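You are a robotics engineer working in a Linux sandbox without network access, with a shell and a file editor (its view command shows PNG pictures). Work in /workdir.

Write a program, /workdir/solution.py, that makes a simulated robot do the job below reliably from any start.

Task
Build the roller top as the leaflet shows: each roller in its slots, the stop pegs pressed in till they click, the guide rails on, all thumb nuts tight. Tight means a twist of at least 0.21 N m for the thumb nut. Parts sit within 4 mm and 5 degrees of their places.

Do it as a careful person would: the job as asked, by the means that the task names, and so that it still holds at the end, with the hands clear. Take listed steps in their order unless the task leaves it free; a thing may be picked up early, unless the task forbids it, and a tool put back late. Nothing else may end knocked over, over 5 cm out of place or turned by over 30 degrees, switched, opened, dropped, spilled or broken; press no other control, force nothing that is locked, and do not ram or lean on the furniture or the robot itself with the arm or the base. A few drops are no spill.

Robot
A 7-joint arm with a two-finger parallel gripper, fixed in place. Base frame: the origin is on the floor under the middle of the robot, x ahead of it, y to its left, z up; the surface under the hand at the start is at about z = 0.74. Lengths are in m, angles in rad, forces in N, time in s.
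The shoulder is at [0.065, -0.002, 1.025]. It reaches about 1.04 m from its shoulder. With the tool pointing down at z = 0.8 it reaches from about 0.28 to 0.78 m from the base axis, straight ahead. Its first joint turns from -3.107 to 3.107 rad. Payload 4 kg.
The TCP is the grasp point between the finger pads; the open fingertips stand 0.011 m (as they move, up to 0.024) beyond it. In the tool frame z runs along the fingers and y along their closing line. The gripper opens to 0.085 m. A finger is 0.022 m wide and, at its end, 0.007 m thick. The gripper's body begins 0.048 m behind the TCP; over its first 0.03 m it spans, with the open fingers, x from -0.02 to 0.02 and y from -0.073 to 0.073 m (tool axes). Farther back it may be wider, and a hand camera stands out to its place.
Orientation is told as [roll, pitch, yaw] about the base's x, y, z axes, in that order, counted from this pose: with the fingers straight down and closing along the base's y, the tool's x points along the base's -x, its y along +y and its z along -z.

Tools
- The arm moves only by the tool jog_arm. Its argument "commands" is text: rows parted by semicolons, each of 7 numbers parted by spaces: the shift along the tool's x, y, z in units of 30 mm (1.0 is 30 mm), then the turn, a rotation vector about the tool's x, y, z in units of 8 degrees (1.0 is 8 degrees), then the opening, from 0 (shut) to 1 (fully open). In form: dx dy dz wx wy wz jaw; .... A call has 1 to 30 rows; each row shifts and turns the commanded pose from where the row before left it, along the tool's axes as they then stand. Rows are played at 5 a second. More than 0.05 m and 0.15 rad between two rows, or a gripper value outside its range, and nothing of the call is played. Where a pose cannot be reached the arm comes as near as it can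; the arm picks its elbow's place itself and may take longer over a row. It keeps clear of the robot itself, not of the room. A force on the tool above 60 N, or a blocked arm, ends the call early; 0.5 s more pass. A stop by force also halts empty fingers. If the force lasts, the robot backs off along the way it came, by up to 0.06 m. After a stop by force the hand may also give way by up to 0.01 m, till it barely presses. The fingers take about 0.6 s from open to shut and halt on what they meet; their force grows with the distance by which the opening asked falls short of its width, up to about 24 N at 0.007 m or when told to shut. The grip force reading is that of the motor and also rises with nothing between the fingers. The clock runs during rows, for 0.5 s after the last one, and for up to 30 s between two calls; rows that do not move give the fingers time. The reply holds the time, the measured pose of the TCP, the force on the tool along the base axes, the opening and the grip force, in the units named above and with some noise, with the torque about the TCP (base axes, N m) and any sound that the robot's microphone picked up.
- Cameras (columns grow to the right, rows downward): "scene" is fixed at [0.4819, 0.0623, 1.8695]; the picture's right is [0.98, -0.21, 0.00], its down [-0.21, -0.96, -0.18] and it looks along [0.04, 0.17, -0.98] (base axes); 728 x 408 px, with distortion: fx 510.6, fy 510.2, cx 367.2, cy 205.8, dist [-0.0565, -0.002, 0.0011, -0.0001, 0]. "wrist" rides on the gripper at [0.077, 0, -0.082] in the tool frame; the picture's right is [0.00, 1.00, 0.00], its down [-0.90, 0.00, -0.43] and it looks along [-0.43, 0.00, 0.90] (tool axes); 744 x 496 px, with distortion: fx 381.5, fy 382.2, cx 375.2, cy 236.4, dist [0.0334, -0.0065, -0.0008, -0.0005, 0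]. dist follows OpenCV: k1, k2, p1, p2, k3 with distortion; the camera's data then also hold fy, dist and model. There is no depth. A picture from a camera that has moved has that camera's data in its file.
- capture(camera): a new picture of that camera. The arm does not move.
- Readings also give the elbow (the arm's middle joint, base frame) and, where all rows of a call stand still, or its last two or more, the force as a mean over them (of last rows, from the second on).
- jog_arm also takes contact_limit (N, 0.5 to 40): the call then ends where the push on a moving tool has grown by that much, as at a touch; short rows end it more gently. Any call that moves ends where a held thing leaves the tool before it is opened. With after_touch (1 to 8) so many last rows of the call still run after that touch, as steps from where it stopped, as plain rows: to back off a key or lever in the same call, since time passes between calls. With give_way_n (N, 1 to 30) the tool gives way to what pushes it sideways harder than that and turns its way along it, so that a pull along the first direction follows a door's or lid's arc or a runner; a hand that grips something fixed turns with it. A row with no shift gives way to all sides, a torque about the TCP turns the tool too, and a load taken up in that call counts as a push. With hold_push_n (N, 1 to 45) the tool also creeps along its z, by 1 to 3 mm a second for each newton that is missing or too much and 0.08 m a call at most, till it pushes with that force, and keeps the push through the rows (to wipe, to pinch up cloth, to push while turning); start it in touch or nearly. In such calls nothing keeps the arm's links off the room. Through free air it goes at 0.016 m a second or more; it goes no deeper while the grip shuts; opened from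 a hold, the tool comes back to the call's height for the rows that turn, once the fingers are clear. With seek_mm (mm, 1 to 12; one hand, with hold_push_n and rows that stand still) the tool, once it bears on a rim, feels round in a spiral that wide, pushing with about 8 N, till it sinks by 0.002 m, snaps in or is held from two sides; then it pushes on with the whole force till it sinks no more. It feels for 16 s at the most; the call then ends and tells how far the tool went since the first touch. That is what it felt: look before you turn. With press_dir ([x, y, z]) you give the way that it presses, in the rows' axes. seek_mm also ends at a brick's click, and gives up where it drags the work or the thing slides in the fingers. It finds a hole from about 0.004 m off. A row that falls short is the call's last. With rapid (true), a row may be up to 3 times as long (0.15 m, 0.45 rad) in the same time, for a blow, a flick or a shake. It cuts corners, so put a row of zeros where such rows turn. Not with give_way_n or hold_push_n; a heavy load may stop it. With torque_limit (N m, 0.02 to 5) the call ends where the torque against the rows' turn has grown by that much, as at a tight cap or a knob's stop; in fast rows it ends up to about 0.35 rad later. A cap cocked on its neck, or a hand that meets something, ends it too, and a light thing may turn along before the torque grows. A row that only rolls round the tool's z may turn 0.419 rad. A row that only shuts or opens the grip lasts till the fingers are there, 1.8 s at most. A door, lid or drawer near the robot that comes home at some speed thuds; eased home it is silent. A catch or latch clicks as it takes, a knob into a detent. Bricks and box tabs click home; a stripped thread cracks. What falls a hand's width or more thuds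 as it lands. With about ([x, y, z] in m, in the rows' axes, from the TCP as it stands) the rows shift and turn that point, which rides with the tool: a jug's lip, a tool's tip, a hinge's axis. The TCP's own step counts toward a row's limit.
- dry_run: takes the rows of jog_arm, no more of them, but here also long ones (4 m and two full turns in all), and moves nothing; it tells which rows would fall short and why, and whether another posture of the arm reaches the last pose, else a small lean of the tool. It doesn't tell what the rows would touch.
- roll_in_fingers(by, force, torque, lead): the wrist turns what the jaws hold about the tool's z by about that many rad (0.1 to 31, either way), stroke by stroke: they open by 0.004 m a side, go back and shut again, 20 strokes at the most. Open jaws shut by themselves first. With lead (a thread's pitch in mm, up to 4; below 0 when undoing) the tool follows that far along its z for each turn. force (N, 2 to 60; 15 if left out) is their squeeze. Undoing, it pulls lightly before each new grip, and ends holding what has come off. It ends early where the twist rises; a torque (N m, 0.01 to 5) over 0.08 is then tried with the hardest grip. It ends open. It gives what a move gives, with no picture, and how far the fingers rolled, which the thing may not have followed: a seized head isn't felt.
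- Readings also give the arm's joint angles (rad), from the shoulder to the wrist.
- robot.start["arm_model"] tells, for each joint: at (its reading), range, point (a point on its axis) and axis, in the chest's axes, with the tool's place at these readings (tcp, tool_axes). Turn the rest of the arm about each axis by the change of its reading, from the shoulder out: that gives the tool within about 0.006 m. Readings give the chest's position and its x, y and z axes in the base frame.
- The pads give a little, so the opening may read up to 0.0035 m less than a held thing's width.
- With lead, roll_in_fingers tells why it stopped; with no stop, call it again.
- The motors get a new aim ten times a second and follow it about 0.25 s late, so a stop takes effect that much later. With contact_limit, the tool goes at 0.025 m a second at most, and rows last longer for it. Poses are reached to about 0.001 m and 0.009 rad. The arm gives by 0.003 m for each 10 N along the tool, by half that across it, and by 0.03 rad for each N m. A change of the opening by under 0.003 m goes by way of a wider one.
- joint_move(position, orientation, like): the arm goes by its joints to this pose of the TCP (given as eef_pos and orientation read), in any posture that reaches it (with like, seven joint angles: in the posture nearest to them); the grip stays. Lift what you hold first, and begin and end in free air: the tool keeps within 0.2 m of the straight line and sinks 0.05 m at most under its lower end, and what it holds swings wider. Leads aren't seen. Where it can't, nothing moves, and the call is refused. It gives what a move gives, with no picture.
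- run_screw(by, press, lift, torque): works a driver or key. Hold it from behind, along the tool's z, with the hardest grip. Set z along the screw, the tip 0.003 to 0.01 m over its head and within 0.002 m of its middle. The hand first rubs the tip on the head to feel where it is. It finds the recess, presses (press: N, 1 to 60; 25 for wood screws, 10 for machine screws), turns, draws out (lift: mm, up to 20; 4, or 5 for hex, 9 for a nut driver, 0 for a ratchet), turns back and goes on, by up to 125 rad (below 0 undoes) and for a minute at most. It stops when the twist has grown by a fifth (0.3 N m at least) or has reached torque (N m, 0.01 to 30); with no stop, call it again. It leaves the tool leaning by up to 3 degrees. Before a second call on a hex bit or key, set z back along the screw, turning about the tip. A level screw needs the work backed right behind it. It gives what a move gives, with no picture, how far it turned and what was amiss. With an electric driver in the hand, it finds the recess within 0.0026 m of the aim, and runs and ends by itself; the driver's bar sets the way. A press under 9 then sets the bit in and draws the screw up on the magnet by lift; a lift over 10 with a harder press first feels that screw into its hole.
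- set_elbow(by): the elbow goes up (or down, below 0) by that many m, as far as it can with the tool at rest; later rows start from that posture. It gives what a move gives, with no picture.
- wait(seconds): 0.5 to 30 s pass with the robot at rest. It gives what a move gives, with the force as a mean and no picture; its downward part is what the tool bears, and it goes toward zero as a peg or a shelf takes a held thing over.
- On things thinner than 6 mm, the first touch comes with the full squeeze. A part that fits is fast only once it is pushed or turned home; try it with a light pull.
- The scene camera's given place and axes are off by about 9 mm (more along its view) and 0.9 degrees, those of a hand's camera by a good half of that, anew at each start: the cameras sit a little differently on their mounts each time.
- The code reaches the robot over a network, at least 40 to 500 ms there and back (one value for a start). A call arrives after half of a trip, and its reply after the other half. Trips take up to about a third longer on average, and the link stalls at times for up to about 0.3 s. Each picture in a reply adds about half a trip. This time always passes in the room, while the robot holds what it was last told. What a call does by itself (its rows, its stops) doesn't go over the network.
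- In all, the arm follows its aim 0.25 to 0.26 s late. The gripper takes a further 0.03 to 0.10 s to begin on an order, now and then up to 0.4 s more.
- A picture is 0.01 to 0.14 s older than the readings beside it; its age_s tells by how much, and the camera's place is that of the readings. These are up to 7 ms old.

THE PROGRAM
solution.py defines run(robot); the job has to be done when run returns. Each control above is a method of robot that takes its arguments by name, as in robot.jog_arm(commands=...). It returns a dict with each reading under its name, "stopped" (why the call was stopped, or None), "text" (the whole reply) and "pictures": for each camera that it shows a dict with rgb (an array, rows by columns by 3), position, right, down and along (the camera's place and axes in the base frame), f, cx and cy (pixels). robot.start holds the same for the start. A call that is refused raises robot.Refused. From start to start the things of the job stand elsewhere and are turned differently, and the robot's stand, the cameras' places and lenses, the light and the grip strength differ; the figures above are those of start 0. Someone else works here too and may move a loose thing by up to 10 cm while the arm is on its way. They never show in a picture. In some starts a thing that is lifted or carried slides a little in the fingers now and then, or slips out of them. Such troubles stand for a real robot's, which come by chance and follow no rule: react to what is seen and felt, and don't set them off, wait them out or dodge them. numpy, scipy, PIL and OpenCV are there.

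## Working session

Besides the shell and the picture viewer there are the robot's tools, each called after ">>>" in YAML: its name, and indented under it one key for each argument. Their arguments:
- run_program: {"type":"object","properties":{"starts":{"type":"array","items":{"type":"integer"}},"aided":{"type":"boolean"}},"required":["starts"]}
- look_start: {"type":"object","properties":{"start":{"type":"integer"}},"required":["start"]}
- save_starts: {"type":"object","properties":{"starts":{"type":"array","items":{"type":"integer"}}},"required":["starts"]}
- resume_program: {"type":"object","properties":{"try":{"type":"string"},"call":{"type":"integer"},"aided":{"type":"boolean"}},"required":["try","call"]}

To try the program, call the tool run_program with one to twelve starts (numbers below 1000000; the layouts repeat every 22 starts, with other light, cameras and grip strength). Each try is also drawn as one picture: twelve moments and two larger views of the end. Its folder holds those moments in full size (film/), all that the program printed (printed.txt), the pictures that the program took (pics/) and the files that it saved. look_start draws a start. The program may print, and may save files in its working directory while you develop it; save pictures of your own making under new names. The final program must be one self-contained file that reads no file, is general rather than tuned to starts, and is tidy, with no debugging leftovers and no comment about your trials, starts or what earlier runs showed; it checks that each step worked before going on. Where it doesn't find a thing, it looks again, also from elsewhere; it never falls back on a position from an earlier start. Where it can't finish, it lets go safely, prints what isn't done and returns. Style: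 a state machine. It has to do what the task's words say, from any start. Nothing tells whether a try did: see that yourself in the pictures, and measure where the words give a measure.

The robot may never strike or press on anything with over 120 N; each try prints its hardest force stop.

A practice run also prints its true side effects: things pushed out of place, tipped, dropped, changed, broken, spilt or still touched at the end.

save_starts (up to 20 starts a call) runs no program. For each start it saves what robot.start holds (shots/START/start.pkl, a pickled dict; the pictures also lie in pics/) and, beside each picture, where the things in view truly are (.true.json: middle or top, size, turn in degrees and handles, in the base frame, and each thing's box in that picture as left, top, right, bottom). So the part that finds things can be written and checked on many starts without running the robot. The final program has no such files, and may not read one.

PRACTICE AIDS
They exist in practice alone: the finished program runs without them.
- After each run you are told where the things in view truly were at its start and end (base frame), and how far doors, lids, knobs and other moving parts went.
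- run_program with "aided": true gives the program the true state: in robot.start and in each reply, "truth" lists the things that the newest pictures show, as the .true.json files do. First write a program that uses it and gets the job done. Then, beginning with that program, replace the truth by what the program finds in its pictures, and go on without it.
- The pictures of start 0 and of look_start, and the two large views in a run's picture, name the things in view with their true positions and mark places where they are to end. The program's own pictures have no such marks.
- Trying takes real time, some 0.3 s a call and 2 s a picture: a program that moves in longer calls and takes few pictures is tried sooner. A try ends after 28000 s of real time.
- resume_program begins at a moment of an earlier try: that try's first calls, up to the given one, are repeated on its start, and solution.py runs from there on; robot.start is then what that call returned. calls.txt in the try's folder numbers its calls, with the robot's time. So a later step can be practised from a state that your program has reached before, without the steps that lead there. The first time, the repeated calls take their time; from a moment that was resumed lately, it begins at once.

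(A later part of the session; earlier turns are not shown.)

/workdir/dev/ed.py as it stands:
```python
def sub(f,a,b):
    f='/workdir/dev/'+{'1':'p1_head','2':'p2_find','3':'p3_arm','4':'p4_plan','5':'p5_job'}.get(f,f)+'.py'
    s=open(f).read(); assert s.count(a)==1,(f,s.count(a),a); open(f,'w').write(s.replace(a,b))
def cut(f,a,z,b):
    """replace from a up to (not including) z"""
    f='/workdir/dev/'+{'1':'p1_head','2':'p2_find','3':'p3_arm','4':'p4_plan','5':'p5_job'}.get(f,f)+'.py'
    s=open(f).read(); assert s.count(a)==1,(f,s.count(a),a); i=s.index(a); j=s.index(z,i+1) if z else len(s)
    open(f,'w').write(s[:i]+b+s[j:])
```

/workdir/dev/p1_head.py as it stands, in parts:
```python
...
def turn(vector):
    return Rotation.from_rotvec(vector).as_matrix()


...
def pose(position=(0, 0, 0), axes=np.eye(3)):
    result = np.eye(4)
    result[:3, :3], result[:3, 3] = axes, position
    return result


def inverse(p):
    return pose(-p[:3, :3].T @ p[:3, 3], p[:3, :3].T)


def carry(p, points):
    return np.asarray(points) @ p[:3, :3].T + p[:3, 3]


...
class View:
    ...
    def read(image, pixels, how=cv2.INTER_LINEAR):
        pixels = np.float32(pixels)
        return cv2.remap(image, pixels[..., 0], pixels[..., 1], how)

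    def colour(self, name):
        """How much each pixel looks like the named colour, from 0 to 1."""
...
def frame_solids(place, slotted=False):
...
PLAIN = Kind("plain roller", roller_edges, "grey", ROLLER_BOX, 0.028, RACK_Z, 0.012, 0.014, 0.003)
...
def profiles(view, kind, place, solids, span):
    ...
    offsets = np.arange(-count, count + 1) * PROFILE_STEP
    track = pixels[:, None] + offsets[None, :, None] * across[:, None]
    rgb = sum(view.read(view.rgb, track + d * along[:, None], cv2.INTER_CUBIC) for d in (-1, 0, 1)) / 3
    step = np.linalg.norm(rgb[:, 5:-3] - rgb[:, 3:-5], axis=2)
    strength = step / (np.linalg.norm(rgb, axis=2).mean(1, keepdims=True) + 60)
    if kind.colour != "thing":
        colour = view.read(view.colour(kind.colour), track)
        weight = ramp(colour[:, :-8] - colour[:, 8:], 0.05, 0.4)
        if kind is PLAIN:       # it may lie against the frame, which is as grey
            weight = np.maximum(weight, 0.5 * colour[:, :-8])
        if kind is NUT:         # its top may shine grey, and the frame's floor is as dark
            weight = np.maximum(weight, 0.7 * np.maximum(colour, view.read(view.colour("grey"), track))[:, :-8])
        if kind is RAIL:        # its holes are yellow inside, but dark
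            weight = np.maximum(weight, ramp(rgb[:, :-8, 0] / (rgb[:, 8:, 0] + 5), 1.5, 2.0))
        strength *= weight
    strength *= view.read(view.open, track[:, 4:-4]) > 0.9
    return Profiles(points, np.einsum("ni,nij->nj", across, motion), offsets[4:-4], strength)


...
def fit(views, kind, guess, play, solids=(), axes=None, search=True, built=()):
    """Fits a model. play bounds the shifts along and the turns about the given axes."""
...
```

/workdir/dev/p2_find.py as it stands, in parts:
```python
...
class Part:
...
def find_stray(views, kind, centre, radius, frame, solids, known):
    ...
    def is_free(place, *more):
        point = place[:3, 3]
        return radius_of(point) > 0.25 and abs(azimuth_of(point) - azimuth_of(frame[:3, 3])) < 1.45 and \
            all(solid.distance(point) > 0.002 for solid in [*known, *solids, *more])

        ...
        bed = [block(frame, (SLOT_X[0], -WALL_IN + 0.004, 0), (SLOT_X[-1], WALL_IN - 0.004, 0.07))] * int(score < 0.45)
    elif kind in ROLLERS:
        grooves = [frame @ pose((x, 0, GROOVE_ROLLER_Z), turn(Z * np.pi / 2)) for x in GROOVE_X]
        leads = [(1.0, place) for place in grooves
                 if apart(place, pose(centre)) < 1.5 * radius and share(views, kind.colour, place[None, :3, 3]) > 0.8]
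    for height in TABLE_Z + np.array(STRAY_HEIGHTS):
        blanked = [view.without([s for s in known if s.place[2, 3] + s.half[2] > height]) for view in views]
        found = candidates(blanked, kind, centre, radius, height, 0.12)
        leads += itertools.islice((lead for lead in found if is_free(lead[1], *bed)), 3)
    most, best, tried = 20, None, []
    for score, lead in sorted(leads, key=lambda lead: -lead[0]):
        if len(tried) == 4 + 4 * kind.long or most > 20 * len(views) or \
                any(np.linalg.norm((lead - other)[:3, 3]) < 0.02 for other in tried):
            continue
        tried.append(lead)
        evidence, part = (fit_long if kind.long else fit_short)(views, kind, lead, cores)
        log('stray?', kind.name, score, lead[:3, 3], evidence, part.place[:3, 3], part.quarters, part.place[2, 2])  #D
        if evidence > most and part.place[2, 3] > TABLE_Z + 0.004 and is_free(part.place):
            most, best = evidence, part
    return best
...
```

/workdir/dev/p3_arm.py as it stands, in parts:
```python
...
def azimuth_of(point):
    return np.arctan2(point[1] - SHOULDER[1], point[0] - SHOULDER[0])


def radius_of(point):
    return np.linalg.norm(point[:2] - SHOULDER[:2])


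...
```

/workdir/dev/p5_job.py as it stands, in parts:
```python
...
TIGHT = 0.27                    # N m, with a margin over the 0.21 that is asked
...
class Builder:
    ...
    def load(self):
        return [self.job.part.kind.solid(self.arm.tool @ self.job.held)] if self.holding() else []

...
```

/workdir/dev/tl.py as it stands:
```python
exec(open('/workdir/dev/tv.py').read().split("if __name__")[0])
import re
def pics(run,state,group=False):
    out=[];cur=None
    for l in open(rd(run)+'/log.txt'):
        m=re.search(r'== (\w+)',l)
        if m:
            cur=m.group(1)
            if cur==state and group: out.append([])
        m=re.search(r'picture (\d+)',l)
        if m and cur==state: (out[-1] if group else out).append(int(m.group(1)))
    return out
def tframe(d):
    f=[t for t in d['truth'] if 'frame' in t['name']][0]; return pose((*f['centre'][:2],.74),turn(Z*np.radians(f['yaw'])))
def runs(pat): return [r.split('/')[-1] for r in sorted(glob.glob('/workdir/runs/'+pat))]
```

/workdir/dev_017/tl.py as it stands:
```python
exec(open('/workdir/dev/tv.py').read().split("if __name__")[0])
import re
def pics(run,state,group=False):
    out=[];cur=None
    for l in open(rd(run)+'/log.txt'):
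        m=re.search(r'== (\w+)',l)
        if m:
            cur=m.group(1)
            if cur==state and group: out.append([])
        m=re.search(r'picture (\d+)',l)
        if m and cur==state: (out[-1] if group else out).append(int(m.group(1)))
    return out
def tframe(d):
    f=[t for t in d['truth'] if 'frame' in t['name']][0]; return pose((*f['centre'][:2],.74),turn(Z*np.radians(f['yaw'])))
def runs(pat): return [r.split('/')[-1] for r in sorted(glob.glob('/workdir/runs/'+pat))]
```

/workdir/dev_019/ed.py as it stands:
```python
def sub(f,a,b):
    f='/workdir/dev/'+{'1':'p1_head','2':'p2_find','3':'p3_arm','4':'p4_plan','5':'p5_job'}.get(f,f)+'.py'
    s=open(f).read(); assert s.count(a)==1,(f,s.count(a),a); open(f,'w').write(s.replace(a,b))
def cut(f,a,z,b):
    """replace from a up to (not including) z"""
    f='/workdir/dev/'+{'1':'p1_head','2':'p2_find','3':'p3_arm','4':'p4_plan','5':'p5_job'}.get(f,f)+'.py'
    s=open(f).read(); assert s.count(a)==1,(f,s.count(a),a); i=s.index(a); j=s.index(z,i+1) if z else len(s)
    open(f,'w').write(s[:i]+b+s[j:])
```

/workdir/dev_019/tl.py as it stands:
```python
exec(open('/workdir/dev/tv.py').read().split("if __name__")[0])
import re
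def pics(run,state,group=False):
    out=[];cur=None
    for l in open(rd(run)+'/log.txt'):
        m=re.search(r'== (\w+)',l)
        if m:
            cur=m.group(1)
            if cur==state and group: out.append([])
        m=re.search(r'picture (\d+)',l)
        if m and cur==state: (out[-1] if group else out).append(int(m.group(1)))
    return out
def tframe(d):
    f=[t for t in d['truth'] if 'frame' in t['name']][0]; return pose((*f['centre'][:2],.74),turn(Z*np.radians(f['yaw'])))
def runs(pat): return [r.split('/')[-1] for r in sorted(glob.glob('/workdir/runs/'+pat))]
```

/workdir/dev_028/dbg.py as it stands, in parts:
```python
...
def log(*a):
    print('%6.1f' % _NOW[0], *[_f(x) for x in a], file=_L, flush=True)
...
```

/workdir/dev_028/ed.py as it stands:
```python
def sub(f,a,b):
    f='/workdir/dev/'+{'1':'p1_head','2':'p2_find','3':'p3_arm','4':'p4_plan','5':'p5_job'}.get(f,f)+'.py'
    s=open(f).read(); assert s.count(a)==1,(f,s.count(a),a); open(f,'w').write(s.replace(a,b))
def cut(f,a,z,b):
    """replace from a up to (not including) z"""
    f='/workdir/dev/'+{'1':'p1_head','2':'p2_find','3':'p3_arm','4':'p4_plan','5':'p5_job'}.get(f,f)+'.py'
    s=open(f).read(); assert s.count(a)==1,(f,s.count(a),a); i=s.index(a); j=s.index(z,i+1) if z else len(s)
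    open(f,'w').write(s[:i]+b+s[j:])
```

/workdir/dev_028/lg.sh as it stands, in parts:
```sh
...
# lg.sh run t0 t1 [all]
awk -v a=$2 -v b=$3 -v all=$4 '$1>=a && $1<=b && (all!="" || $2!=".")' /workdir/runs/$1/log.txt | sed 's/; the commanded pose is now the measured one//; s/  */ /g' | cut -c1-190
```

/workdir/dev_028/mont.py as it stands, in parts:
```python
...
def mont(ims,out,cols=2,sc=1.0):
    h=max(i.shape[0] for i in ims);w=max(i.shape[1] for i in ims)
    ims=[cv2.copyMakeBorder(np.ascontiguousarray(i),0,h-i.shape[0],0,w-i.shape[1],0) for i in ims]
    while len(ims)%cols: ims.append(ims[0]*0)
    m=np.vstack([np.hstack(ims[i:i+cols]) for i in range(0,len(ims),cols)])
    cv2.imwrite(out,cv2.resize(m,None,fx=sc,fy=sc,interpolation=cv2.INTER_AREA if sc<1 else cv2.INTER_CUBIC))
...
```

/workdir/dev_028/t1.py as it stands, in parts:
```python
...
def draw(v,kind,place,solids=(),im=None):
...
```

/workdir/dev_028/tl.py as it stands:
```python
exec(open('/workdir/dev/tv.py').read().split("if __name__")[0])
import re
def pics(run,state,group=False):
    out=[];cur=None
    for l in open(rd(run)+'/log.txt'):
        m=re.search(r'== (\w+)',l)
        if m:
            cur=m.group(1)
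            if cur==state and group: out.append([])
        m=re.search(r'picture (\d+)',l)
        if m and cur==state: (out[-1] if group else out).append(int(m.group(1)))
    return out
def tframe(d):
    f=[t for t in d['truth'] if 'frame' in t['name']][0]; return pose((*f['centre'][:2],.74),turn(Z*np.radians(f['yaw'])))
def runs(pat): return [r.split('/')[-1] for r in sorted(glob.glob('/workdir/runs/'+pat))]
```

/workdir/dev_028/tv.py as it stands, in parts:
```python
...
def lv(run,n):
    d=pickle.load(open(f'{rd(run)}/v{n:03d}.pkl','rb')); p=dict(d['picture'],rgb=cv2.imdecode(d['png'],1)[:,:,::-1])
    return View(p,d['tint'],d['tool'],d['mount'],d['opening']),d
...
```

>>> run_program:
  starts: [331,332,334,335]
  aided: true

```text
start 331: the program ran to its end; ended at 1468 s after 647 calls; force stops 0; side effects: none; picture: runs/031_start331/film.png
truly, at the start (base frame, m): roller frame middle [0.461, -0.448, 0.77], turned -132.0 degrees; plain roller middle [0.77, -0.147, 0.76], turned -133.0 degrees; plain roller middle [0.688, -0.234, 0.76], turned -133.0 degrees; plain roller middle [0.244, -0.595, 0.76], turned -124.0 degrees; brake roller middle [0.647, -0.278, 0.76], turned -133.0 degrees; plain roller middle [0.177, -0.694, 0.76], turned -124.0 degrees; plain roller middle [0.729, -0.191, 0.76], turned -133.0 degrees; brake roller middle [0.21, -0.645, 0.76], turned -124.0 degrees; guide rail middle [0.324, -0.296, 0.748], turned -135.0 degrees; guide rail middle [0.356, -0.345, 0.748], turned -134.0 degrees; thumb nut middle [0.499, -0.176, 0.748], turned 100.0 degrees; thumb nut middle [0.626, -0.07, 0.748], turned -105.0 degrees; thumb nut middle [0.504, -0.053, 0.748], turned -28.0 degrees; thumb nut middle [0.583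, -0.17, 0.748], turned 73.0 degrees; stop peg middle [0.147, -0.434, 0.765], turned 43.0 degrees; stop peg middle [0.307, -0.748, 0.765], turned -31.0 degrees
truly, at the end (base frame, m): roller frame middle [0.46, -0.447, 0.77], turned -132.0 degrees; plain roller middle [0.562, -0.337, 0.764], turned -133.0 degrees; plain roller middle [0.502, -0.401, 0.764], turned -132.0 degrees; plain roller middle [0.443, -0.467, 0.764], turned -132.0 degrees; brake roller middle [0.383, -0.532, 0.764], turned -132.0 degrees; plain roller middle [0.412, -0.499, 0.764], turned -132.0 degrees; plain roller middle [0.531, -0.368, 0.764], turned -132.0 degrees; brake roller middle [0.473, -0.434, 0.764], turned -132.0 degrees; guide rail middle [0.513, -0.496, 0.782], turned -132.0 degrees; guide rail middle [0.406, -0.398, 0.782], turned -132.0 degrees; thumb nut middle [0.32, -0.493, 0.798], turned -18.0 degrees; thumb nut middle [0.428, -0.591, 0.798], turned 147.0 degrees; thumb nut middle [0.493, -0.304, 0.798], turned -150.0 degrees; thumb nut middle [0.6, -0.402, 0.798], turned 58.0 degrees; stop peg middle [0.333, -0.545, 0.777], turned 61.0 degrees; stop peg middle [0.374, -0.583, 0.777], turned -14.0 degrees
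ALIGN: injected
ALIGN: injected
ALIGN: injected
ALIGN: injected
The roller top is built.

start 332: the program ran to its end; ended at 2647 s after 1094 calls; force stops 0; side effects: none; picture: runs/031_start332/film.png
truly, at the start (base frame, m): roller frame middle [0.567, 0.22, 0.77], turned -47.0 degrees; plain roller middle [0.264, 0.564, 0.76], turned -43.0 degrees; plain roller middle [0.353, 0.482, 0.76], turned -43.0 degrees; plain roller middle [0.749, 0.099, 0.76], turned -45.0 degrees; brake roller middle [0.397, 0.442, 0.76], turned -43.0 degrees; plain roller middle [0.834, 0.014, 0.76], turned -45.0 degrees; plain roller middle [0.309, 0.523, 0.76], turned -43.0 degrees; brake roller middle [0.792, 0.057, 0.76], turned -45.0 degrees; guide rail middle [0.387, 0.161, 0.748], turned -36.0 degrees; guide rail middle [0.478, 0.153, 0.748], turned -45.0 degrees; thumb nut middle [0.299, 0.349, 0.748], turned 100.0 degrees; thumb nut middle [0.183, 0.428, 0.748], turned 126.0 degrees; thumb nut middle [0.099, 0.372, 0.748], turned 47.0 degrees; thumb nut middle [0.253, 0.38, 0.748], turned 134.0 degrees; stop peg middle [0.757, -0.123, 0.765], turned 140.0 degrees; stop peg middle [0.759, -0.064, 0.765], turned 164.0 degrees
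truly, at the end (base frame, m): roller frame middle [0.567, 0.22, 0.77], turned -47.0 degrees; plain roller middle [0.464, 0.33, 0.764], turned -47.0 degrees; plain roller middle [0.523, 0.265, 0.764], turned -47.0 degrees; plain roller middle [0.493, 0.297, 0.764], turned -47.0 degrees; brake roller middle [0.645, 0.137, 0.764], turned -46.0 degrees; plain roller middle [0.615, 0.169, 0.764], turned -47.0 degrees; plain roller middle [0.586, 0.202, 0.764], turned -47.0 degrees; brake roller middle [0.554, 0.232, 0.764], turned -47.0 degrees; guide rail middle [0.62, 0.27, 0.782], turned -47.0 degrees; guide rail middle [0.514, 0.169, 0.782], turned -46.0 degrees; thumb nut middle [0.602, 0.077, 0.798], turned 9.0 degrees; thumb nut middle [0.707, 0.177, 0.798], turned 21.0 degrees; thumb nut middle [0.532, 0.363, 0.798], turned 56.0 degrees; thumb nut middle [0.556, 0.264, 0.761], turned 40.0 degrees; stop peg middle [0.696, 0.125, 0.777], turned 169.0 degrees; stop peg middle [0.655, 0.086, 0.777], turned 178.0 degrees
ALIGN: injected
ALIGN: injected
PICK: the thumb nut is not where it was
ALIGN: injected
PLACE: the thumb nut did not go into the rear left stud
PLACE: the thumb nut did not go into the rear left stud
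PLACE: the thumb nut did not go into the rear left stud
PLACE: the thumb nut did not go into the rear left stud
SEARCH: no thumb nut is found there
PICK: the thumb nut is not where it was
SEARCH: no thumb nut is found there
PICK: the thumb nut is not where it was
SEARCH: no thumb nut is found there
PICK: the thumb nut is not where it was
SEARCH: no thumb nut is found there
CHOOSE: a thumb nut is missing
SEARCH: no thumb nut is found there
CHOOSE: a thumb nut is missing
CHOOSE: a thumb nut is missing
SEARCH: no thumb nut is found there
CHOOSE: a thumb nut is missing
CHOOSE: a thumb nut is missing
CHOOSE: a thumb nut is missing
Not done: the thumb nut for the rear right stud

start 334: the program ran to its end; ended at 1165 s after 493 calls; force stops 0; side effects: none; picture: runs/031_start334/film.png
truly, at the start (base frame, m): roller frame middle [0.531, 0.355, 0.77], turned -54.0 degrees; plain roller middle [0.265, 0.681, 0.76], turned -56.0 degrees; plain roller middle [0.332, 0.582, 0.76], turned -56.0 degrees; plain roller middle [0.706, 0.172, 0.76], turned -65.0 degrees; brake roller middle [0.366, 0.532, 0.76], turned -56.0 degrees; plain roller middle [0.757, 0.064, 0.76], turned -65.0 degrees; plain roller middle [0.299, 0.632, 0.76], turned -56.0 degrees; brake roller middle [0.732, 0.118, 0.76], turned -65.0 degrees; guide rail middle [0.344, 0.216, 0.748], turned -49.0 degrees; guide rail middle [0.361, 0.265, 0.748], turned -45.0 degrees; thumb nut middle [0.133, 0.557, 0.748], turned -82.0 degrees; thumb nut middle [0.188, 0.727, 0.748], turned -100.0 degrees; thumb nut middle [0.276, 0.411, 0.748], turned 164.0 degrees; thumb nut middle [0.097, 0.483, 0.748], turned -77.0 degrees; stop peg middle [0.493, 0.01, 0.765], turned 174.0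 degrees; stop peg middle [0.83, -0.029, 0.765], turned -121.0 degrees
truly, at the end (base frame, m): roller frame middle [0.531, 0.355, 0.77], turned -54.0 degrees; plain roller middle [0.442, 0.476, 0.764], turned -54.0 degrees; plain roller middle [0.448, 0.308, 0.754], turned -144.0 degrees; plain roller middle [0.546, 0.333, 0.764], turned -54.0 degrees; brake roller middle [0.598, 0.262, 0.764], turned 126.0 degrees; plain roller middle [0.572, 0.298, 0.764], turned -54.0 degrees; plain roller middle [0.467, 0.439, 0.764], turned -53.0 degrees; brake roller middle [0.519, 0.369, 0.764], turned -54.0 degrees; guide rail middle [0.344, 0.216, 0.748], turned -49.0 degrees; guide rail middle [0.361, 0.265, 0.748], turned -45.0 degrees; thumb nut middle [0.133, 0.557, 0.748], turned -82.0 degrees; thumb nut middle [0.188, 0.727, 0.748], turned -100.0 degrees; thumb nut middle [0.276, 0.411, 0.748], turned 164.0 degrees; thumb nut middle [0.097, 0.483, 0.748], turned -77.0 degrees; stop peg middle [0.493, 0.01, 0.765], turned 174.0 degrees; stop peg middle [0.83, -0.029, 0.765], turned -121.0 degrees
ALIGN: injected
ALIGN: injected
SEARCH: no plain roller is found there
CHOOSE: no plain roller is found within reach
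PICK: the fingers met something on their way to the plain roller
SEARCH: no plain roller is found there
PICK: the fingers met something on their way to the plain roller
SEARCH: no plain roller is found there
PICK: the fingers met something on their way to the plain roller
SEARCH: no plain roller is found there
CHOOSE: no plain roller is found within reach
CHOOSE: a plain roller is missing
PICK: the fingers met something on their way to the plain roller
SEARCH: no plain roller is found there
CHOOSE: a plain roller is missing
CHOOSE: a plain roller is missing
Not done: the plain roller for slot 3, the stop peg for the left hole, the guide rail for the left wall, the thumb nut for the front left stud, the thumb nut for the rear left stud, the stop peg for the right hole, the guide rail for the right wall, the thumb nut for the front right stud, the thumb nut for the rear right stud

start 335: the program ran to its end; ended at 2524 s after 952 calls; force stops 0; side effects: none; picture: runs/031_start335/film.png
truly, at the start (base frame, m): roller frame middle [0.565, 0.25, 0.77], turned -49.0 degrees; plain roller middle [0.223, 0.508, 0.76], turned -31.0 degrees; plain roller middle [0.326, 0.446, 0.76], turned -31.0 degrees; plain roller middle [0.79, 0.087, 0.76], turned -66.0 degrees; brake roller middle [0.378, 0.415, 0.76], turned -31.0 degrees; plain roller middle [0.838, -0.023, 0.76], turned -66.0 degrees; plain roller middle [0.275, 0.477, 0.76], turned -31.0 degrees; brake roller middle [0.814, 0.032, 0.76], turned -66.0 degrees; guide rail middle [0.402, 0.076, 0.748], turned -45.0 degrees; guide rail middle [0.402, 0.118, 0.748], turned -45.0 degrees; thumb nut middle [0.341, 0.276, 0.748], turned -3.0 degrees; thumb nut middle [0.056, 0.471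, 0.748], turned 100.0 degrees; thumb nut middle [0.365, 0.054, 0.748], turned -137.0 degrees; thumb nut middle [0.415, 0.204, 0.748], turned -78.0 degrees; stop peg middle [0.779, -0.16, 0.765], turned -168.0 degrees; stop peg middle [0.658, -0.197, 0.765], turned 118.0 degrees
truly, at the end (base frame, m): roller frame middle [0.565, 0.25, 0.77], turned -49.0 degrees; plain roller middle [0.466, 0.363, 0.764], turned -49.0 degrees; plain roller middle [0.582, 0.229, 0.764], turned -49.0 degrees; plain roller middle [0.495, 0.33, 0.764], turned -49.0 degrees; brake roller middle [0.64, 0.163, 0.764], turned -49.0 degrees; plain roller middle [0.611, 0.198, 0.764], turned -49.0 degrees; plain roller middle [0.524, 0.297, 0.764], turned -49.0 degrees; brake roller middle [0.553, 0.264, 0.764], turned -49.0 degrees; guide rail middle [0.509, 0.203, 0.782], turned -49.0 degrees; guide rail middle [0.62, 0.297, 0.782], turned -49.0 degrees; thumb nut middle [0.591, 0.268, 0.761], turned 41.0 degrees; thumb nut middle [0.703, 0.201, 0.798], turned -17.0 degrees; thumb nut middle [0.594, 0.105, 0.798], turned 156.0 degrees; thumb nut middle [0.535, 0.394, 0.798], turned -87.0 degrees; stop peg middle [0.689, 0.149, 0.777], turned -142.0 degrees; stop peg middle [0.647, 0.112, 0.777], turned 144.0 degrees
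ALIGN: injected
ALIGN: injected
ALIGN: injected
ALIGN: injected
ALIGN: injected
ALIGN: injected
DRAW_CLEAR: the thumb nut is not felt under the fingers
SEARCH: no thumb nut is found there
PICK: the thumb nut is not where it was
SEARCH: no thumb nut is found there
CHOOSE: a thumb nut is missing
CHOOSE: a thumb nut is missing
SEARCH: no thumb nut is found there
CHOOSE: a thumb nut is missing
CHOOSE: a thumb nut is missing
CHOOSE: a thumb nut is missing
CHOOSE: a thumb nut is missing
CHOOSE: a thumb nut is missing
CHOOSE: a thumb nut is missing
CHOOSE: a thumb nut is missing
CHOOSE: a thumb nut is missing
Not done: the thumb nut for the rear right stud
```

```bash
cd /workdir; cat > dev/sum.sh <<'E'
#!/bin/bash
# sum.sh run t0 n
awk -v a=$2 '$1>=a' /workdir/runs/$1/log.txt | grep -E 'DROPPED| stray |drawing|TROUBLE|TIGHT |hold_push_n.: 4|set down' | grep -v injected | awk '{ if ($2=="stray") {last=$0} else { if (last!="") print last; last=""; if ($2==".") {sub(/\{.*\}/,""); sub(/ T .* o /," ")} ; if ($2=="TIGHT"||$2=="set") print $1,$2; else if ($2=="drawing") print $1,$2,$3,$7,$8,$9; else print} }' | sed 's/  */ /g' | cut -c1-130 | head -$3
E
chmod +x dev/sum.sh; dev/sum.sh 031_start332 0 34; echo; dev/sum.sh 031_start335 700 24; echo; awk '/DROPPED plain/{f=1} f' runs/031_start334/log.txt | grep -v ' \. ' | sed 's/  */ /g' | cut -c1-150 | head -24
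```

```text
 411.0 DROPPED guide rail [-0.0684 -0.1125 0.0637] 0
 423.4 stray [-0.0132 -0.0877 0.0097] 0 1 (true-est [0.1 -1.00 -1.70] -47.00 0)
423.4 drawing 2.89 0.3896 -0 -0]
 435.9 . [0.4745 0.1517 0.7797] e [1.30 0.3 -0.1 1.30 -4.30 -0] F [1.80 0.9 4.30] 0 27.00 
 448.6 stray [-0.0127 -0.1105 0.0086] 0 1 (true-est [0.2 -1.00 -0.6] -49.00 0)
625.3 TIGHT
 650.0 DROPPED thumb nut [-0.027 0.0444 0.0854] 0
 676.9 stray [-0.0418 0.0449 0.0379] 2 -0.8653 (true-est [-0.1 0 -0.9] 14.00 145)
676.9 drawing 0.01958 0.3916 -0 0]
 696.1 . [0.553 0.259 0.8069] e [-1.00 -0.5 -6.30 0 0 0] F [0.2 -0.3 -0.5] 0 29.60 
 722.8 stray [-0.0438 0.0377 0.0372] 2 -0.7233 (true-est [0.5 -1.60 -4.20] 47.00 115)
722.8 drawing 0.02065 0.4131 -0 0]
 742.7 . [0.5504 0.2601 0.8007] e [-0.1 -0.9 -10.30 0 -0 -1.00] F [0 -0.5 0.1] 0.0001 26.90 
 769.5 stray [-0.0423 0.0486 0.0259] 1 -1.629e-08 (true-est [-8.30 -11.60 -4.90] 44.00 90)
 792.9 TROUBLE the thumb nut is not where it was
 819.5 stray [-0.3714 -0.0774 0.0084] 0 1.00 (true-est [-0 -0.4 -0.4] 114.00 0)
950.5 TIGHT
 978.6 DROPPED thumb nut [-0.0077 0.0474 0.086] 0.0001
1008.1 stray [0.0059 0.0474 0.0399] 2 -0.9159 (true-est [0.4 -0.6 -0.9] 80.00 155)
1008.1 drawing 0.02293 0.4586 -0 0]
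1029.1 . [0.5879 0.2263 0.8095] e [-0.4 -0.8 -4.70 0 0 0] F [0.9 -0.2 -0.4] 0 27.40 
1056.0 stray [0.0068 0.0444 0.0382] 2 -0.8514 (true-est [-0.1 0.1 -1.20] 77.00 144)
1056.0 drawing 0.01446 0.2892 -0 -0]
1074.8 . [0.583 0.2278 0.8069] e [0.2 0.4 -6.70 1.30 -1.50 0] F [0.1 -0.3 0] 0.0002 27.10 
1101.5 stray [0.009 0.0416 0.0368] 1 0.6381 (true-est [-2.60 0.6 -2.80] 49.00 120)
1101.5 drawing 0.01282 0.2564 -0 0]
1121.0 . [0.5823 0.2247 0.8094] e [-0.3 -0.5 -1.70 -1.10 -3.40 -0] F [0.7 -0.2 3.60] 0.0003 26.70 
1147.7 stray [0.0097 0.0289 0.028] 0 1.00 (true-est [-1.70 2.80 6.00] 16.00 118)
1200.3 TROUBLE the thumb nut did not go into the rear left stud
1224.4 TROUBLE the thumb nut did not go into the rear left stud
1249.5 TROUBLE the thumb nut did not go into the rear left stud
1279.5 TROUBLE the thumb nut did not go into the rear left stud
1287.6 set
1315.0 stray [0.0061 0.032 0.0351] 1 -0.4534 (true-est [0.4 -0.9 -1.10] 10.00 115)

858.4 TIGHT
 884.3 DROPPED thumb nut [0.0865 -0.0464 0.0873] 0
 914.5 stray [0.0907 -0.0464 0.0371] 0 0.8484 (true-est [0.2 -0.2 -0.1] -23.00 32)
914.5 drawing 0.02301 0.4603 -0 0]
 938.8 . [0.609 0.1697 0.8086] e [-1.00 -0.7 -4.60 0 0 0] F [-0.7 -0.7 -0.9] 0 22.50 
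 968.0 stray [0.0912 -0.0404 0.0394] 1 0.6536 (true-est [0.2 -0.7 -0.4] -39.00 49)
1001.6 set
1037.3 stray [0.0802 -0.1882 0.0081] 0 1 (true-est [-0.5 -0.3 -0.1] -83.00 0)
1200.0 TIGHT
1224.1 DROPPED thumb nut [-0.0091 0.0464 0.0867] 0.0001
1254.5 stray [0.0044 0.0449 0.0347] 1 -0.4532 (true-est [0.5 -1.20 -1.70] 81.00 105)
1284.7 DROPPED thumb nut [0.0476 0.0465 0.0884] 0.0001
1315.3 stray [0.0481 0.0473 0.0395] 0 0.9999 (true-est [0.1 0.2 0.5] -143.00 0)
1456.9 TIGHT
1459.5 drawing 0.01189 0.2378 -0 0]
1469.4 TROUBLE the thumb nut is not felt under the fingers
1502.9 stray [0.0037 0.044 0.0224] 1 -4.188e-08 (true-est [-0.3 0 -1.40] 42.00 90)
1502.9 drawing 2.12 0.3215 -0 0]
1529.4 . [0.5797 0.2561 0.797] e [-1.30 -0.2 -0.6 2.80 0 3.00] F [-0.7 0.4 2.70] 0 17.80 
1543.5 stray [0.1211 0.1786 0.0622] 1 1.301e-07 (true-est [-75.90 -74.50 -4.20] -17.00 0)
1561.7 TROUBLE no thumb nut is found there
1651.2 TROUBLE the thumb nut is not where it was
1665.6 TROUBLE no thumb nut is found there
1738.0 TROUBLE a thumb nut is missing

 334.7 DROPPED plain roller [-0.0116 -0.1222 0.0716] 0
 334.7 TROUBLE injected
 334.7 == RECOVER (plain roller slot 3)
 337.1 == SEARCH None
 339.7 picture 37
 344.1 picture 38
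 348.4 picture 39
 348.4 frame (0.8629 0.8634 0.8625) 1964 [-0.0626 -0.0403 -0 -0 -0 0.8942]
 348.4 stray? plain roller 0.6224 [0.6046 0.2216 0.776] 2.50 [0.6037 0.2192 0.7763] 0 0.9966
 348.4 stray? plain roller 0.6083 [0.4306 0.4616 0.789] 9.00 [0.4388 0.473 0.776] 0 0.9952
 348.4 stray? plain roller 0.5493 [0.4546 0.4226 0.789] 46.50 [0.4509 0.4276 0.7638] 0 1
 348.4 stray? plain roller 0.5383 [0.5956 0.2336 0.802] -3.00 [0.6041 0.2286 0.789] 0 0.9977
 348.4 stray? plain roller 0.5238 [0.4486 0.3086 0.763] 2.50 [0.4489 0.3089 0.7523] 0 1
 348.4 stray? plain roller 0.5076 [0.5656 0.4466 0.75] 0 [0.5656 0.4466 0.75] 0 1.00
 348.4 stray? plain roller 0.4579 [0.5596 0.4286 0.776] -36.50 [0.5647 0.4185 0.7696] 0 0.8414
 348.4 stray? plain roller 0.4364 [0.4546 0.3146 0.802] -35.00 [0.4589 0.3167 0.7863] 0 0.9107
 348.4 TROUBLE no plain roller is found there
 348.4 == RECOVER None
 352.6 == SURVEY None
 357.6 picture 40
 362.1 picture 41
 364.7 picture 42
 369.5 picture 43
 369.5 frame (0.8609 0.8609 0.8609) 2724 [-0.1962 0.1183 -0 -0 -0 -0.5297]
```

```bash
cd /workdir; cat > /tmp/a.py <<'E'
exec(open('/workdir/dev/tl.py').read())
ims=[]
for run,ns in (('031_start334',(37,38,39)),('030_start330',pics('030_start330','SEARCH',True)[1])):
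    for n in ns:
        v,q=lv(run,n); F=q['frame']
        t=[t for t in q['truth'] if t['name']=='plain roller' and t['centre'][2]<.757][0]
        P=pose(t['centre'],turn(Z*np.radians(t['yaw']+90)))
        r=fit([v],PLAIN,P,np.zeros(6),frame_solids(F),search=False); print(r.found,r.tried)
        ims.append(cv2.resize(draw(v,PLAIN,P,frame_solids(F),zoom=2,half=115),(460,460)))
mont(ims,'/workdir/dev/v/a.png',3,1)
E
python3 /tmp/a.py; awk '$1>369 && $1<520' runs/031_start334/log.txt | grep -v 'picture\|stray?\|cand\| \. \[' | sed 's/  */ /g' | cut -c1-190 | head -30
```

```text
29 92
24 56
42 92
72 92
51 56
40 60
 369.5 . [0.1858 0.5485 1.12] e [0.5 2.60 1.10 3.70 -1.80 2.10] F [-0.4 0 -0] T [-0.01 0.04 -0.03] o 0.0853 0 
 369.5 frame (0.8609 0.8609 0.8609) 2724 [-0.1962 0.1183 -0 -0 -0 -0.5297]
 369.5 found (0 1 2 2 4) (0 1 2 2 4) 1
 379.4 . [0.5461 -0.1761 1.10] e [-1.50 -4.30 -0.9 0.7 -4.20 -2.70] F [0 0.3 -0.1] T [0.05 -0.02 -0.02] o 0 31.80 
 381.4 . [0.5182 -0.2291 1.10] e [-3.40 -3.30 -0.5 -1.30 -2.70 -3.70] F [-0.2 -0 -0] T [-0.01 0.01 -0.02] o 0 32.20 
 381.4 found (0 1 2 2 4) (0 1 2 2 4) 1
 387.2 . [0.6433 0.1783 1.10] e [-0.9 0.7 1.20 0.9 2.40 0.7] F [0.3 0.2 -0] T [0.04 -0.03 -0.01] o 0 32.30 
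 387.2 found (0 1 2 2 4) (0 1 2 2 4) 1
 391.1 . [0.5245 0.1673 1.10] e [1.60 0.9 -0.1 3.90 -5.00 0.6] F [-0.4 -0.1 0.3] T [-0.02 -0.01 -0.01] o 0 31.80 
 391.1 found (0 1 2 2 4) (0 1 2 2 4) 1
 395.8 . [0.349 0.3966 1.10] e [0.9 -2.10 -1.80 -1.30 3.40 -0.4] F [-0.3 0.2 -0.2] T [0.01 0.01 -0.02] o 0 32.20 
 395.8 found (0 1 2 2 4) (0 1 2 2 4) 1
 399.9 . [0.3924 0.5133 1.10] e [-0 1.10 -0.9 -6.40 -2.50 1.30] F [0.5 0.4 -0] T [0 0.01 -0.03] o 0 31.70 
 399.9 found (0 1 2 2 4) (0 1 2 2 4) 1
 405.8 . [-0.0295 0.5073 1.10] e [-0.4 1.20 -0.3 -1.50 -3.30 -3.80] F [-0.2 -0.3 -0] T [-0.02 -0.01 0] o 0 32.00 
 405.8 found (0 1 2 2 4) (0 1 2 2 4) 1
 410.0 . [0.0143 0.6077 1.10] e [-0.4 -1.20 -1.60 0.8 3.20 -0.1] F [-0.1 0.4 -0.2] T [-0.01 0.02 0.03] o 0 31.40 
 410.0 found (0 1 2 2 4) (0 1 2 2 4) 1
 417.9 . [0.6674 0.0727 1.10] e [1.30 0.3 4.00 2.90 -2.50 -1.70] F [-0.2 0.2 0.6] T [-0.02 0.05 -0.02] o 0 32.20 
 421.2 . [0.6313 -0.2128 1.10] e [-1.30 -0.6 2.20 -1.00 -2.80 2.30] F [-0.1 -0.2 -0.2] T [-0.03 -0.01 0.04] o 0 31.80 
 421.2 found (0 1 2 2 4) (0 1 2 2 4) 1
 421.2 == CHOOSE None
 421.2 TROUBLE no plain roller is found within reach
 421.2 == RECOVER None
 424.4 . [0.6117 -0.2054 1.13] e [0.4 0.1 2.20 0 0 0] F [-0.5 -0.2 -0.4] T [-0.03 0.01 0] o 0 31.50 
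 424.4 == SURVEY None
 427.5 . [0.6192 -0.0307 1.12] e [-0.1 -0.2 1.40 -3.70 1.20 -6.50] F [-0.4 0.4 -0.1] T [0 0 -0.04] o 0.0847 0.1 
 432.1 . [0.5017 0.3322 1.11] e [1.30 0.6 -1.00 -2.10 -0.3 -8.50] F [-0.1 0.2 -0.1] T [0.02 0 -0.02] o 0.0847 0 
 434.7 . [0.5466 0.3656 1.10] e [0.4 -0.5 -1.70 1.30 1.00 1.30] F [0.4 0.2 -0.3] T [-0.02 -0.01 -0.05] o 0.0847 0.1 
 439.6 . [0.1847 0.546 1.12] e [-0.5 0.1 1.20 -2.90 0.7 4.10] F [-0.5 0.1 0] T [-0.01 -0.01 0.01] o 0.0847 0.1 
```

View /workdir/dev/v/a.png

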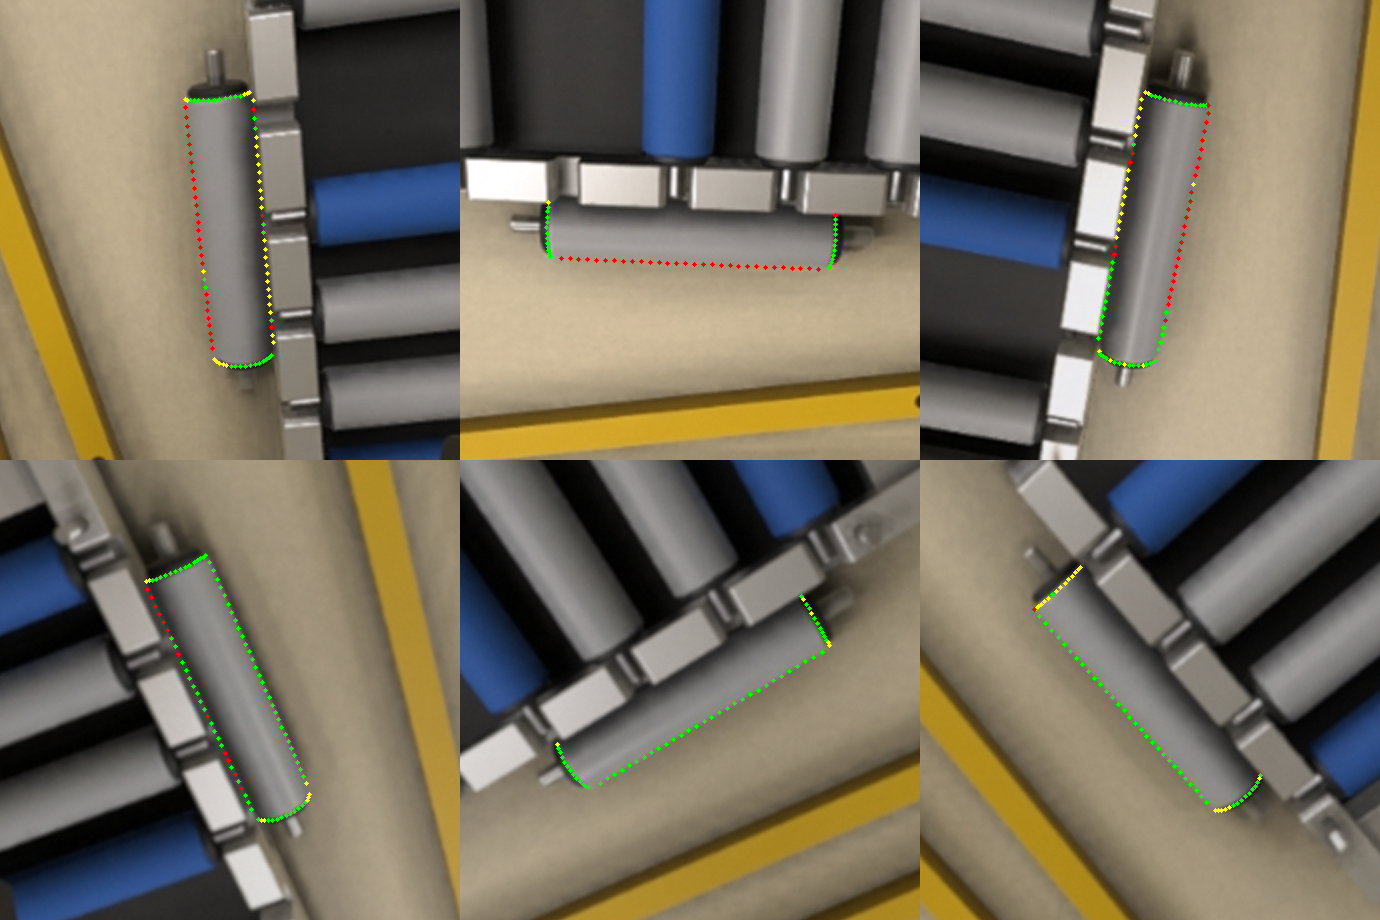

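```bash
cd /workdir; cat > /tmp/b.py <<'E'
exec(open('/workdir/dev/tl.py').read())
C=pickle.load(open('/workdir/dev/cases.pkl','rb'))[:282]
for run in ('031_start334','030_start330','030_start335','031_start335','031_start331'):
    k=0
    for ns in pics(run,'SEARCH',True):
        if len(ns)<3: continue
        v,q=lv(run,ns[1]); F=q['frame']
        ts=[t for t in q['truth'] if t['name']=='plain roller' and t['centre'][2]<.757]
        a=v.camera[:3,2]; point=v.eye+a*(0.77-v.eye[2])/a[2]
        if not ts or np.linalg.norm(point-ts[0]['centre'])>.12 or k>2: continue
        k+=1
        C.append(dict(run=run,kind='plain roller',ns=ns[:3],point=point,frame=F,true=ts[0],others=[],seated=[k for k,f in enumerate(q['filled']) if f]))
pickle.dump(C,open('/workdir/dev/cases.pkl','wb')); print(len(C))
E
python3 /tmp/b.py
(python3 dev/t21.py plain 0 > /tmp/o0 & python3 dev/t21.py plain 1 > /tmp/o1; wait); sort -n /tmp/o0 /tmp/o1 > /tmp/before; wc -l < /tmp/before; grep BAD /tmp/before
python3 - <<'E'
exec(open('dev/ed.py').read())
sub('1','''        if kind is PLAIN:       # it may lie against the frame, which is as grey
            weight = np.maximum(weight, 0.5 * colour[:, :-8])
''','''        if kind is PLAIN:       # the frame is as grey, and the shaded table may be as bright
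            weight = np.maximum(weight, 0.5 * colour[:, :-8])
            strength = np.maximum(strength, 0.12 * (colour[:, 3:-5] - colour[:, 5:-3]))
''')
E
(python3 dev/t21.py plain 0 > /tmp/o0 & python3 dev/t21.py plain 1 > /tmp/o1; wait); sort -n /tmp/o0 /tmp/o1 > /tmp/after; echo after; grep BAD /tmp/after
```

```text
294
48
  3 8151 plain roller n3 off  97 z 0.020 tilt  90 | err [ 0.3 -0.7 -5.2] tilt 0 q 0 2.0s BAD
282 1334 plain roller n3 off  33 z 0.014 tilt  90 NONE BAD 3.5
283 1334 plain roller n3 off   6 z 0.014 tilt  90 NONE BAD 4.4
284 1334 plain roller n3 off   7 z 0.014 tilt  90 | err [174.4 -73.   23.2] tilt 5 q 0 4.2s BAD
285 0330 plain roller n3 off  31 z 0.014 tilt  90 NONE BAD 4.1
after
  3 8151 plain roller n3 off  97 z 0.020 tilt  90 | err [ 0.3 -0.7 -5.1] tilt 0 q 0 2.3s BAD
 22 8157 plain roller n3 off 228 z 0.047 tilt  98 NONE BAD 3.3
182 2195 plain roller n3 off  90 z 0.020 tilt  90 | err [0.9 0.8 3.6] tilt 0 q 0 2.3s BAD
285 0330 plain roller n3 off  31 z 0.014 tilt  90 NONE BAD 4.0
```

```bash
cd /workdir; grep -E '^( 22|182) ' /tmp/before; python3 dev/t21.py 22,285,182 v | cut -c1-150; python3 - <<'E'
import re,numpy as np
for f in ('/tmp/before','/tmp/after'):
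    e=np.array([list(map(float,m.split())) for l in open(f) if 'BAD' not in l for m in re.findall(r'err \[(.*?)\]',l)])
    print(f,len(e),np.sqrt((e**2).mean(0)).round(2),e.mean(0).round(2))
E
```

```text
 22 8157 plain roller n3 off 228 z 0.047 tilt  98 | err [ 1.1 -0.9 -0.5] tilt 9 q 0 4.1s 
182 2195 plain roller n3 off  90 z 0.020 tilt  90 | err [0.6 0.7 2.3] tilt 0 q 0 4.7s 
     stray? plain roller 0.6441779 [0.35 0.53 0.78] -15.0 [0.35 0.53 0.78] 0 0.9979480611463393
     stray? plain roller 0.62505776 [0.68 0.23 0.8 ] 18.5 [0.7  0.23 0.79] 0 0.9907385637615789
     stray? plain roller 0.5621262 [0.49 0.33 0.79] 10.0 [0.5  0.34 0.77] 0 0.9856898948325726
     stray? plain roller 0.55973005 [0.6  0.27 0.79] 86.5 [0.6  0.25 0.76] 0 0.9999983367118016
     stray? plain roller 0.47103322 [0.37 0.51 0.8 ] -27.0 [0.36 0.51 0.81] 0 0.9990072694448893
     stray? plain roller 0.4445752 [0.42 0.33 0.78] -20.5 [0.42 0.33 0.76] 0 0.998840716167544
     stray? plain roller 0.4436839 [0.68 0.21 0.78] -19.5 [0.69 0.21 0.77] 0 0.9115539764239122
     stray? plain roller 0.2855581 [0.63 0.26 0.75] 0.0 [0.62 0.26 0.75] 0 0.9625068579125785
 22 8157 plain roller n3 off 228 z 0.047 tilt  98 NONE BAD 1.5
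     stray? plain roller 1.0 [0.54 0.4  0.79] -19.5 [0.53 0.39 0.78] 0 0.9764658864457427
     stray? plain roller 1.0 [0.57 0.37 0.79] 1.0 [0.55 0.38 0.77] 0 0.9999893688525814
     stray? plain roller 0.6932357 [0.52 0.38 0.79] -4.5 [0.51 0.39 0.79] 0 0.9990833922319692
     stray? plain roller 0.62295306 [0.75 0.21 0.78] 2.5 [0.76 0.22 0.77] 0 0.9998212188053264
     stray? plain roller 0.576653 [0.56 0.36 0.8 ] -34.0 [0.56 0.37 0.78] 0 0.988954355245098
     stray? plain roller 0.5560132 [0.51 0.33 0.78] -34.5 [0.52 0.33 0.77] 0 0.9744215118965687
     stray? plain roller 0.55274373 [0.7  0.28 0.79] 72.0 [0.69 0.28 0.76] 0 0.9999819438370663
     stray? plain roller 0.5447219 [0.72 0.36 0.75] -0.5 [0.72 0.35 0.75] 0 0.9938627255377576
285 0330 plain roller n3 off  31 z 0.014 tilt  90 NONE BAD 1.7
     stray? plain roller 0.8218469 [0.22 0.6  0.78] 119.5 [0.22 0.6  0.76] 0 0.999968615329019
     stray? plain roller 0.81970215 [0.26 0.56 0.78] 92.0 [0.26 0.56 0.76] 0 0.9999841778796025
     stray? plain roller 0.8145048 [0.18 0.65 0.76] 84.0 [0.18 0.65 0.76] 0 0.9999995834191711
182 2195 plain roller n3 off  90 z 0.020 tilt  90 | err [0.9 0.8 3.6] tilt 0 q 0 0.9s BAD
/tmp/before 43 [0.5  0.43 1.06] [-0.11  0.15 -0.18]
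/tmp/after 44 [0.44 0.4  1.07] [-0.14  0.19 -0.32]
```

```bash
cd /workdir; python3 - <<'E'
exec(open('dev/ed.py').read())
sub('2','if is_free(lead[1], *bed)), 3)','if is_free(lead[1], *bed)), 3 + 2 * kind.long)')
sub('2','len(tried) == 4 + 4 * kind.long','len(tried) == 4 + 10 * kind.long')
E
(python3 dev/t21.py ' ' 0 > /tmp/o0 & python3 dev/t21.py ' ' 1 > /tmp/o1; wait); sort -n /tmp/o0 /tmp/o1 > /tmp/after; wc -l </tmp/after; grep BAD /tmp/after
```

```text
Still running in the background as job /tmp/bash_jobs.1000/986c5f0a6bdd (pid 4273).
```

```bash
cat /tmp/bash_jobs.1000/986c5f0a6bdd/stdout /tmp/bash_jobs.1000/986c5f0a6bdd/stderr
```

```text
294
  3 8151 plain roller n3 off  97 z 0.020 tilt  90 | err [ 0.3 -0.7 -5.1] tilt 0 q 0 1.7s BAD
  5 8151 stop peg n3 off  43 z 0.017 tilt  90 NONE BAD 12.3
 22 8157 plain roller n3 off 228 z 0.047 tilt  98 NONE BAD 7.1
 50 9164 thumb nut n3 off 108 z 0.037 tilt  66 | err [-4.3  3.1  0.5] tilt 38 q 0 6.4s BAD
 57 9165 thumb nut n3 off  67 z 0.019 tilt  85 | err [-2.7  2.1  1.1] tilt 90 q 1 13.0s BAD
 65 9166 thumb nut n3 off  37 z 0.035 tilt 127 NONE BAD 20.9
 66 9166 thumb nut n3 off 256 z 0.013 tilt  85 NONE BAD 12.3
 73 9168 thumb nut n3 off  80 z 0.014 tilt   0 | err [ 206.5 -272.8   26. ] tilt 19 q 0 4.3s BAD
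 75 9168 thumb nut n3 off 220 z 0.013 tilt  85 NONE BAD 12.3
 79 9169 guide rail n3 off  73 z 0.008 tilt  90 | err [-0.9  2.4  2.5] tilt 0 q 1 3.8s BAD
 81 9169 thumb nut n3 off  19 z 0.014 tilt  87 NONE BAD 15.8
 86 9170 guide rail n3 off  54 z 0.018 tilt  86 NONE BAD 11.7
 89 9172 thumb nut n3 off 173 z 0.013 tilt  85 | err [ 378.6 -135.5   26.2] tilt 58 q 1 2.1s BAD
146 1191 thumb nut n3 off   8 z 0.064 tilt   0 | err [ 64.8 101.7 -27.7] tilt 115 q 1 6.4s BAD
157 1192 thumb nut n3 off   8 z 0.012 tilt  46 | err [-0.1 -0.2 -2.5] tilt 0 q 0 7.2s BAD
159 1192 thumb nut n3 off 162 z 0.013 tilt  85 | err [-4.  -0.5 -1.6] tilt 90 q 1 8.7s BAD
182 2195 plain roller n3 off  90 z 0.020 tilt  90 | err [0.9 0.8 3.6] tilt 0 q 0 2.1s BAD
227 2197 guide rail n3 off   8 z 0.008 tilt  90 NONE BAD 12.1
```

```bash
cd /workdir; python3 dev/t21.py 73,89,146,147,81,50,211,5,227 v | grep -v 'foot\|leaning' | grep -v 'stray? guide\|stray? stop' | cut -c1-130; python3 dev/t25.py nut v 0 | grep groove | tr '\n' ' ' | sed 's/groove//g; s/\(0\.[0-9][0-9]\)[0-9]*/\1;/g'; python3 - <<'E'
exec(open('/workdir/dev/tl.py').read())
C=pickle.load(open('/workdir/dev/cases.pkl','rb'))
for i in (5,73,81,89,146,227):
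    c=C[i]; p=np.array(c['true']['centre']); print(i,radius_of(p),azimuth_of(p)-azimuth_of(c['frame'][:3,3]),[(t['name'],carry(inverse(c['frame']),np.array(t['centre'])).round(3)) for t in lv(c['run'],c['ns'][1])[1]['truth'] if t['name'] in('thumb nut','guide rail') and (abs(carry(inverse(c['frame']),np.array(t['centre']))[:2])<(.15,.06)).all()])
E
```

```text
     spot [0.26 0.21 0.22 0.16 0.49 0.27] [ 0.05 -0.05  0.04]
     groove 7.0 0.6129032258064516
 73 9168 thumb nut n3 off  80 z 0.014 tilt   0 | err [ 206.5 -272.8   26. ] tilt 19 q 0 1.6s BAD
     spot [0.31 0.21 0.32 0.26 0.47 0.02] [0.05 0.05 0.04]
     groove 3.0 0.6875
 89 9172 thumb nut n3 off 173 z 0.013 tilt  85 | err [ 378.6 -135.5   26.2] tilt 58 q 1 1.3s BAD
     spot [0.55 0.54 0.51 0.42 0.37 0.3 ] [-0.13  0.05  0.04]
     groove 12.0 0.5833333333333334
146 1191 thumb nut n3 off   8 z 0.064 tilt   0 | err [ 64.8 101.7 -27.7] tilt 115 q 1 2.8s BAD
     spot [0.56 0.53 0.52 0.37 0.33 0.32] [-0.13  0.05  0.04]
     groove -5.5 0.4775510204081633
     stray? thumb nut 0.7264646 [0.41 0.39 0.8 ] 138.0 [0.41 0.39 0.8 ] 0 1.0
147 1191 thumb nut n6 off  13 z 0.064 tilt   0 | err [ 0.  -0.3  0.5] tilt 0 q 0 6.3s 
     spot [0.61 0.64 0.87 0.81 0.87 0.92] [0.09 0.01 0.04]
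     groove -2.0 0.484375
     stray? thumb nut 0.71995705 [0.53 0.39 0.79] 17.5 [0.52 0.4  0.79] 0 0.7148972064535927
     stray? thumb nut 0.7056679 [0.65 0.36 0.78] 7.0 [0.66 0.37 0.77] 1 -8.945560453499368e-08
     stray? thumb nut 0.6965864 [0.62 0.32 0.78] -1.0 [0.63 0.32 0.77] 1 9.05285113539378e-09
     stray? thumb nut 0.60109913 [0.62 0.38 0.79] -7.0 [0.61 0.38 0.8 ] 1 -1.8412623092878277e-09
 81 9169 thumb nut n3 off  19 z 0.014 tilt  87 NONE BAD 6.2
     spot [0.22 0.84 0.24 0.23 0.23 0.22] [-0.08 -0.05  0.04]
     groove 40.0 0.6923076923076923
 50 9164 thumb nut n3 off 108 z 0.037 tilt  66 | err [-4.3  3.1  0.5] tilt 38 q 0 3.1s BAD
     spot [0.79 0.23 0.19 0.18 0.21 0.17] [-0.13  0.05  0.04]
     groove 43.0 0.7263157894736842
211 2196 thumb nut n3 off  45 z 0.037 tilt  32 | err [-0.5  0.1  1.3] tilt 35 q 0 3.1s 
  5 8151 stop peg n3 off  43 z 0.017 tilt  90 NONE BAD 5.2
227 2197 guide rail n3 off   8 z 0.008 tilt  90 NONE BAD 6.4
      70.5 0.70;       44.0 0.67;       48.5 0.68;       116.0 0.81;       107.0 0.76;       115.0 0.83;       97.5 0.87;       103.0 0.74;       126.0 0.81;       126.5 0.81;       136.5 0.83;       125.5 0.80;       60.0 0.87;       97.5 0.77;       116.5 0.79;       120.5 0.80;       89.0 0.72;       62.0 0.71;       101.5 0.83; 5 0.5718505049398838 0.20306588698809724 []
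73 0.5676803678127331 0.532760236457177 []
81 0.5895252327084907 -0.2096583445457762 [('guide rail', array([0.01, 0.01, 0.05]))]
89 0.4504719747109691 0.61629414268957 []
146 0.5275158765383275 0.1836851358010636 []
227 0.5139309292113095 0.020041497806797204 []
```

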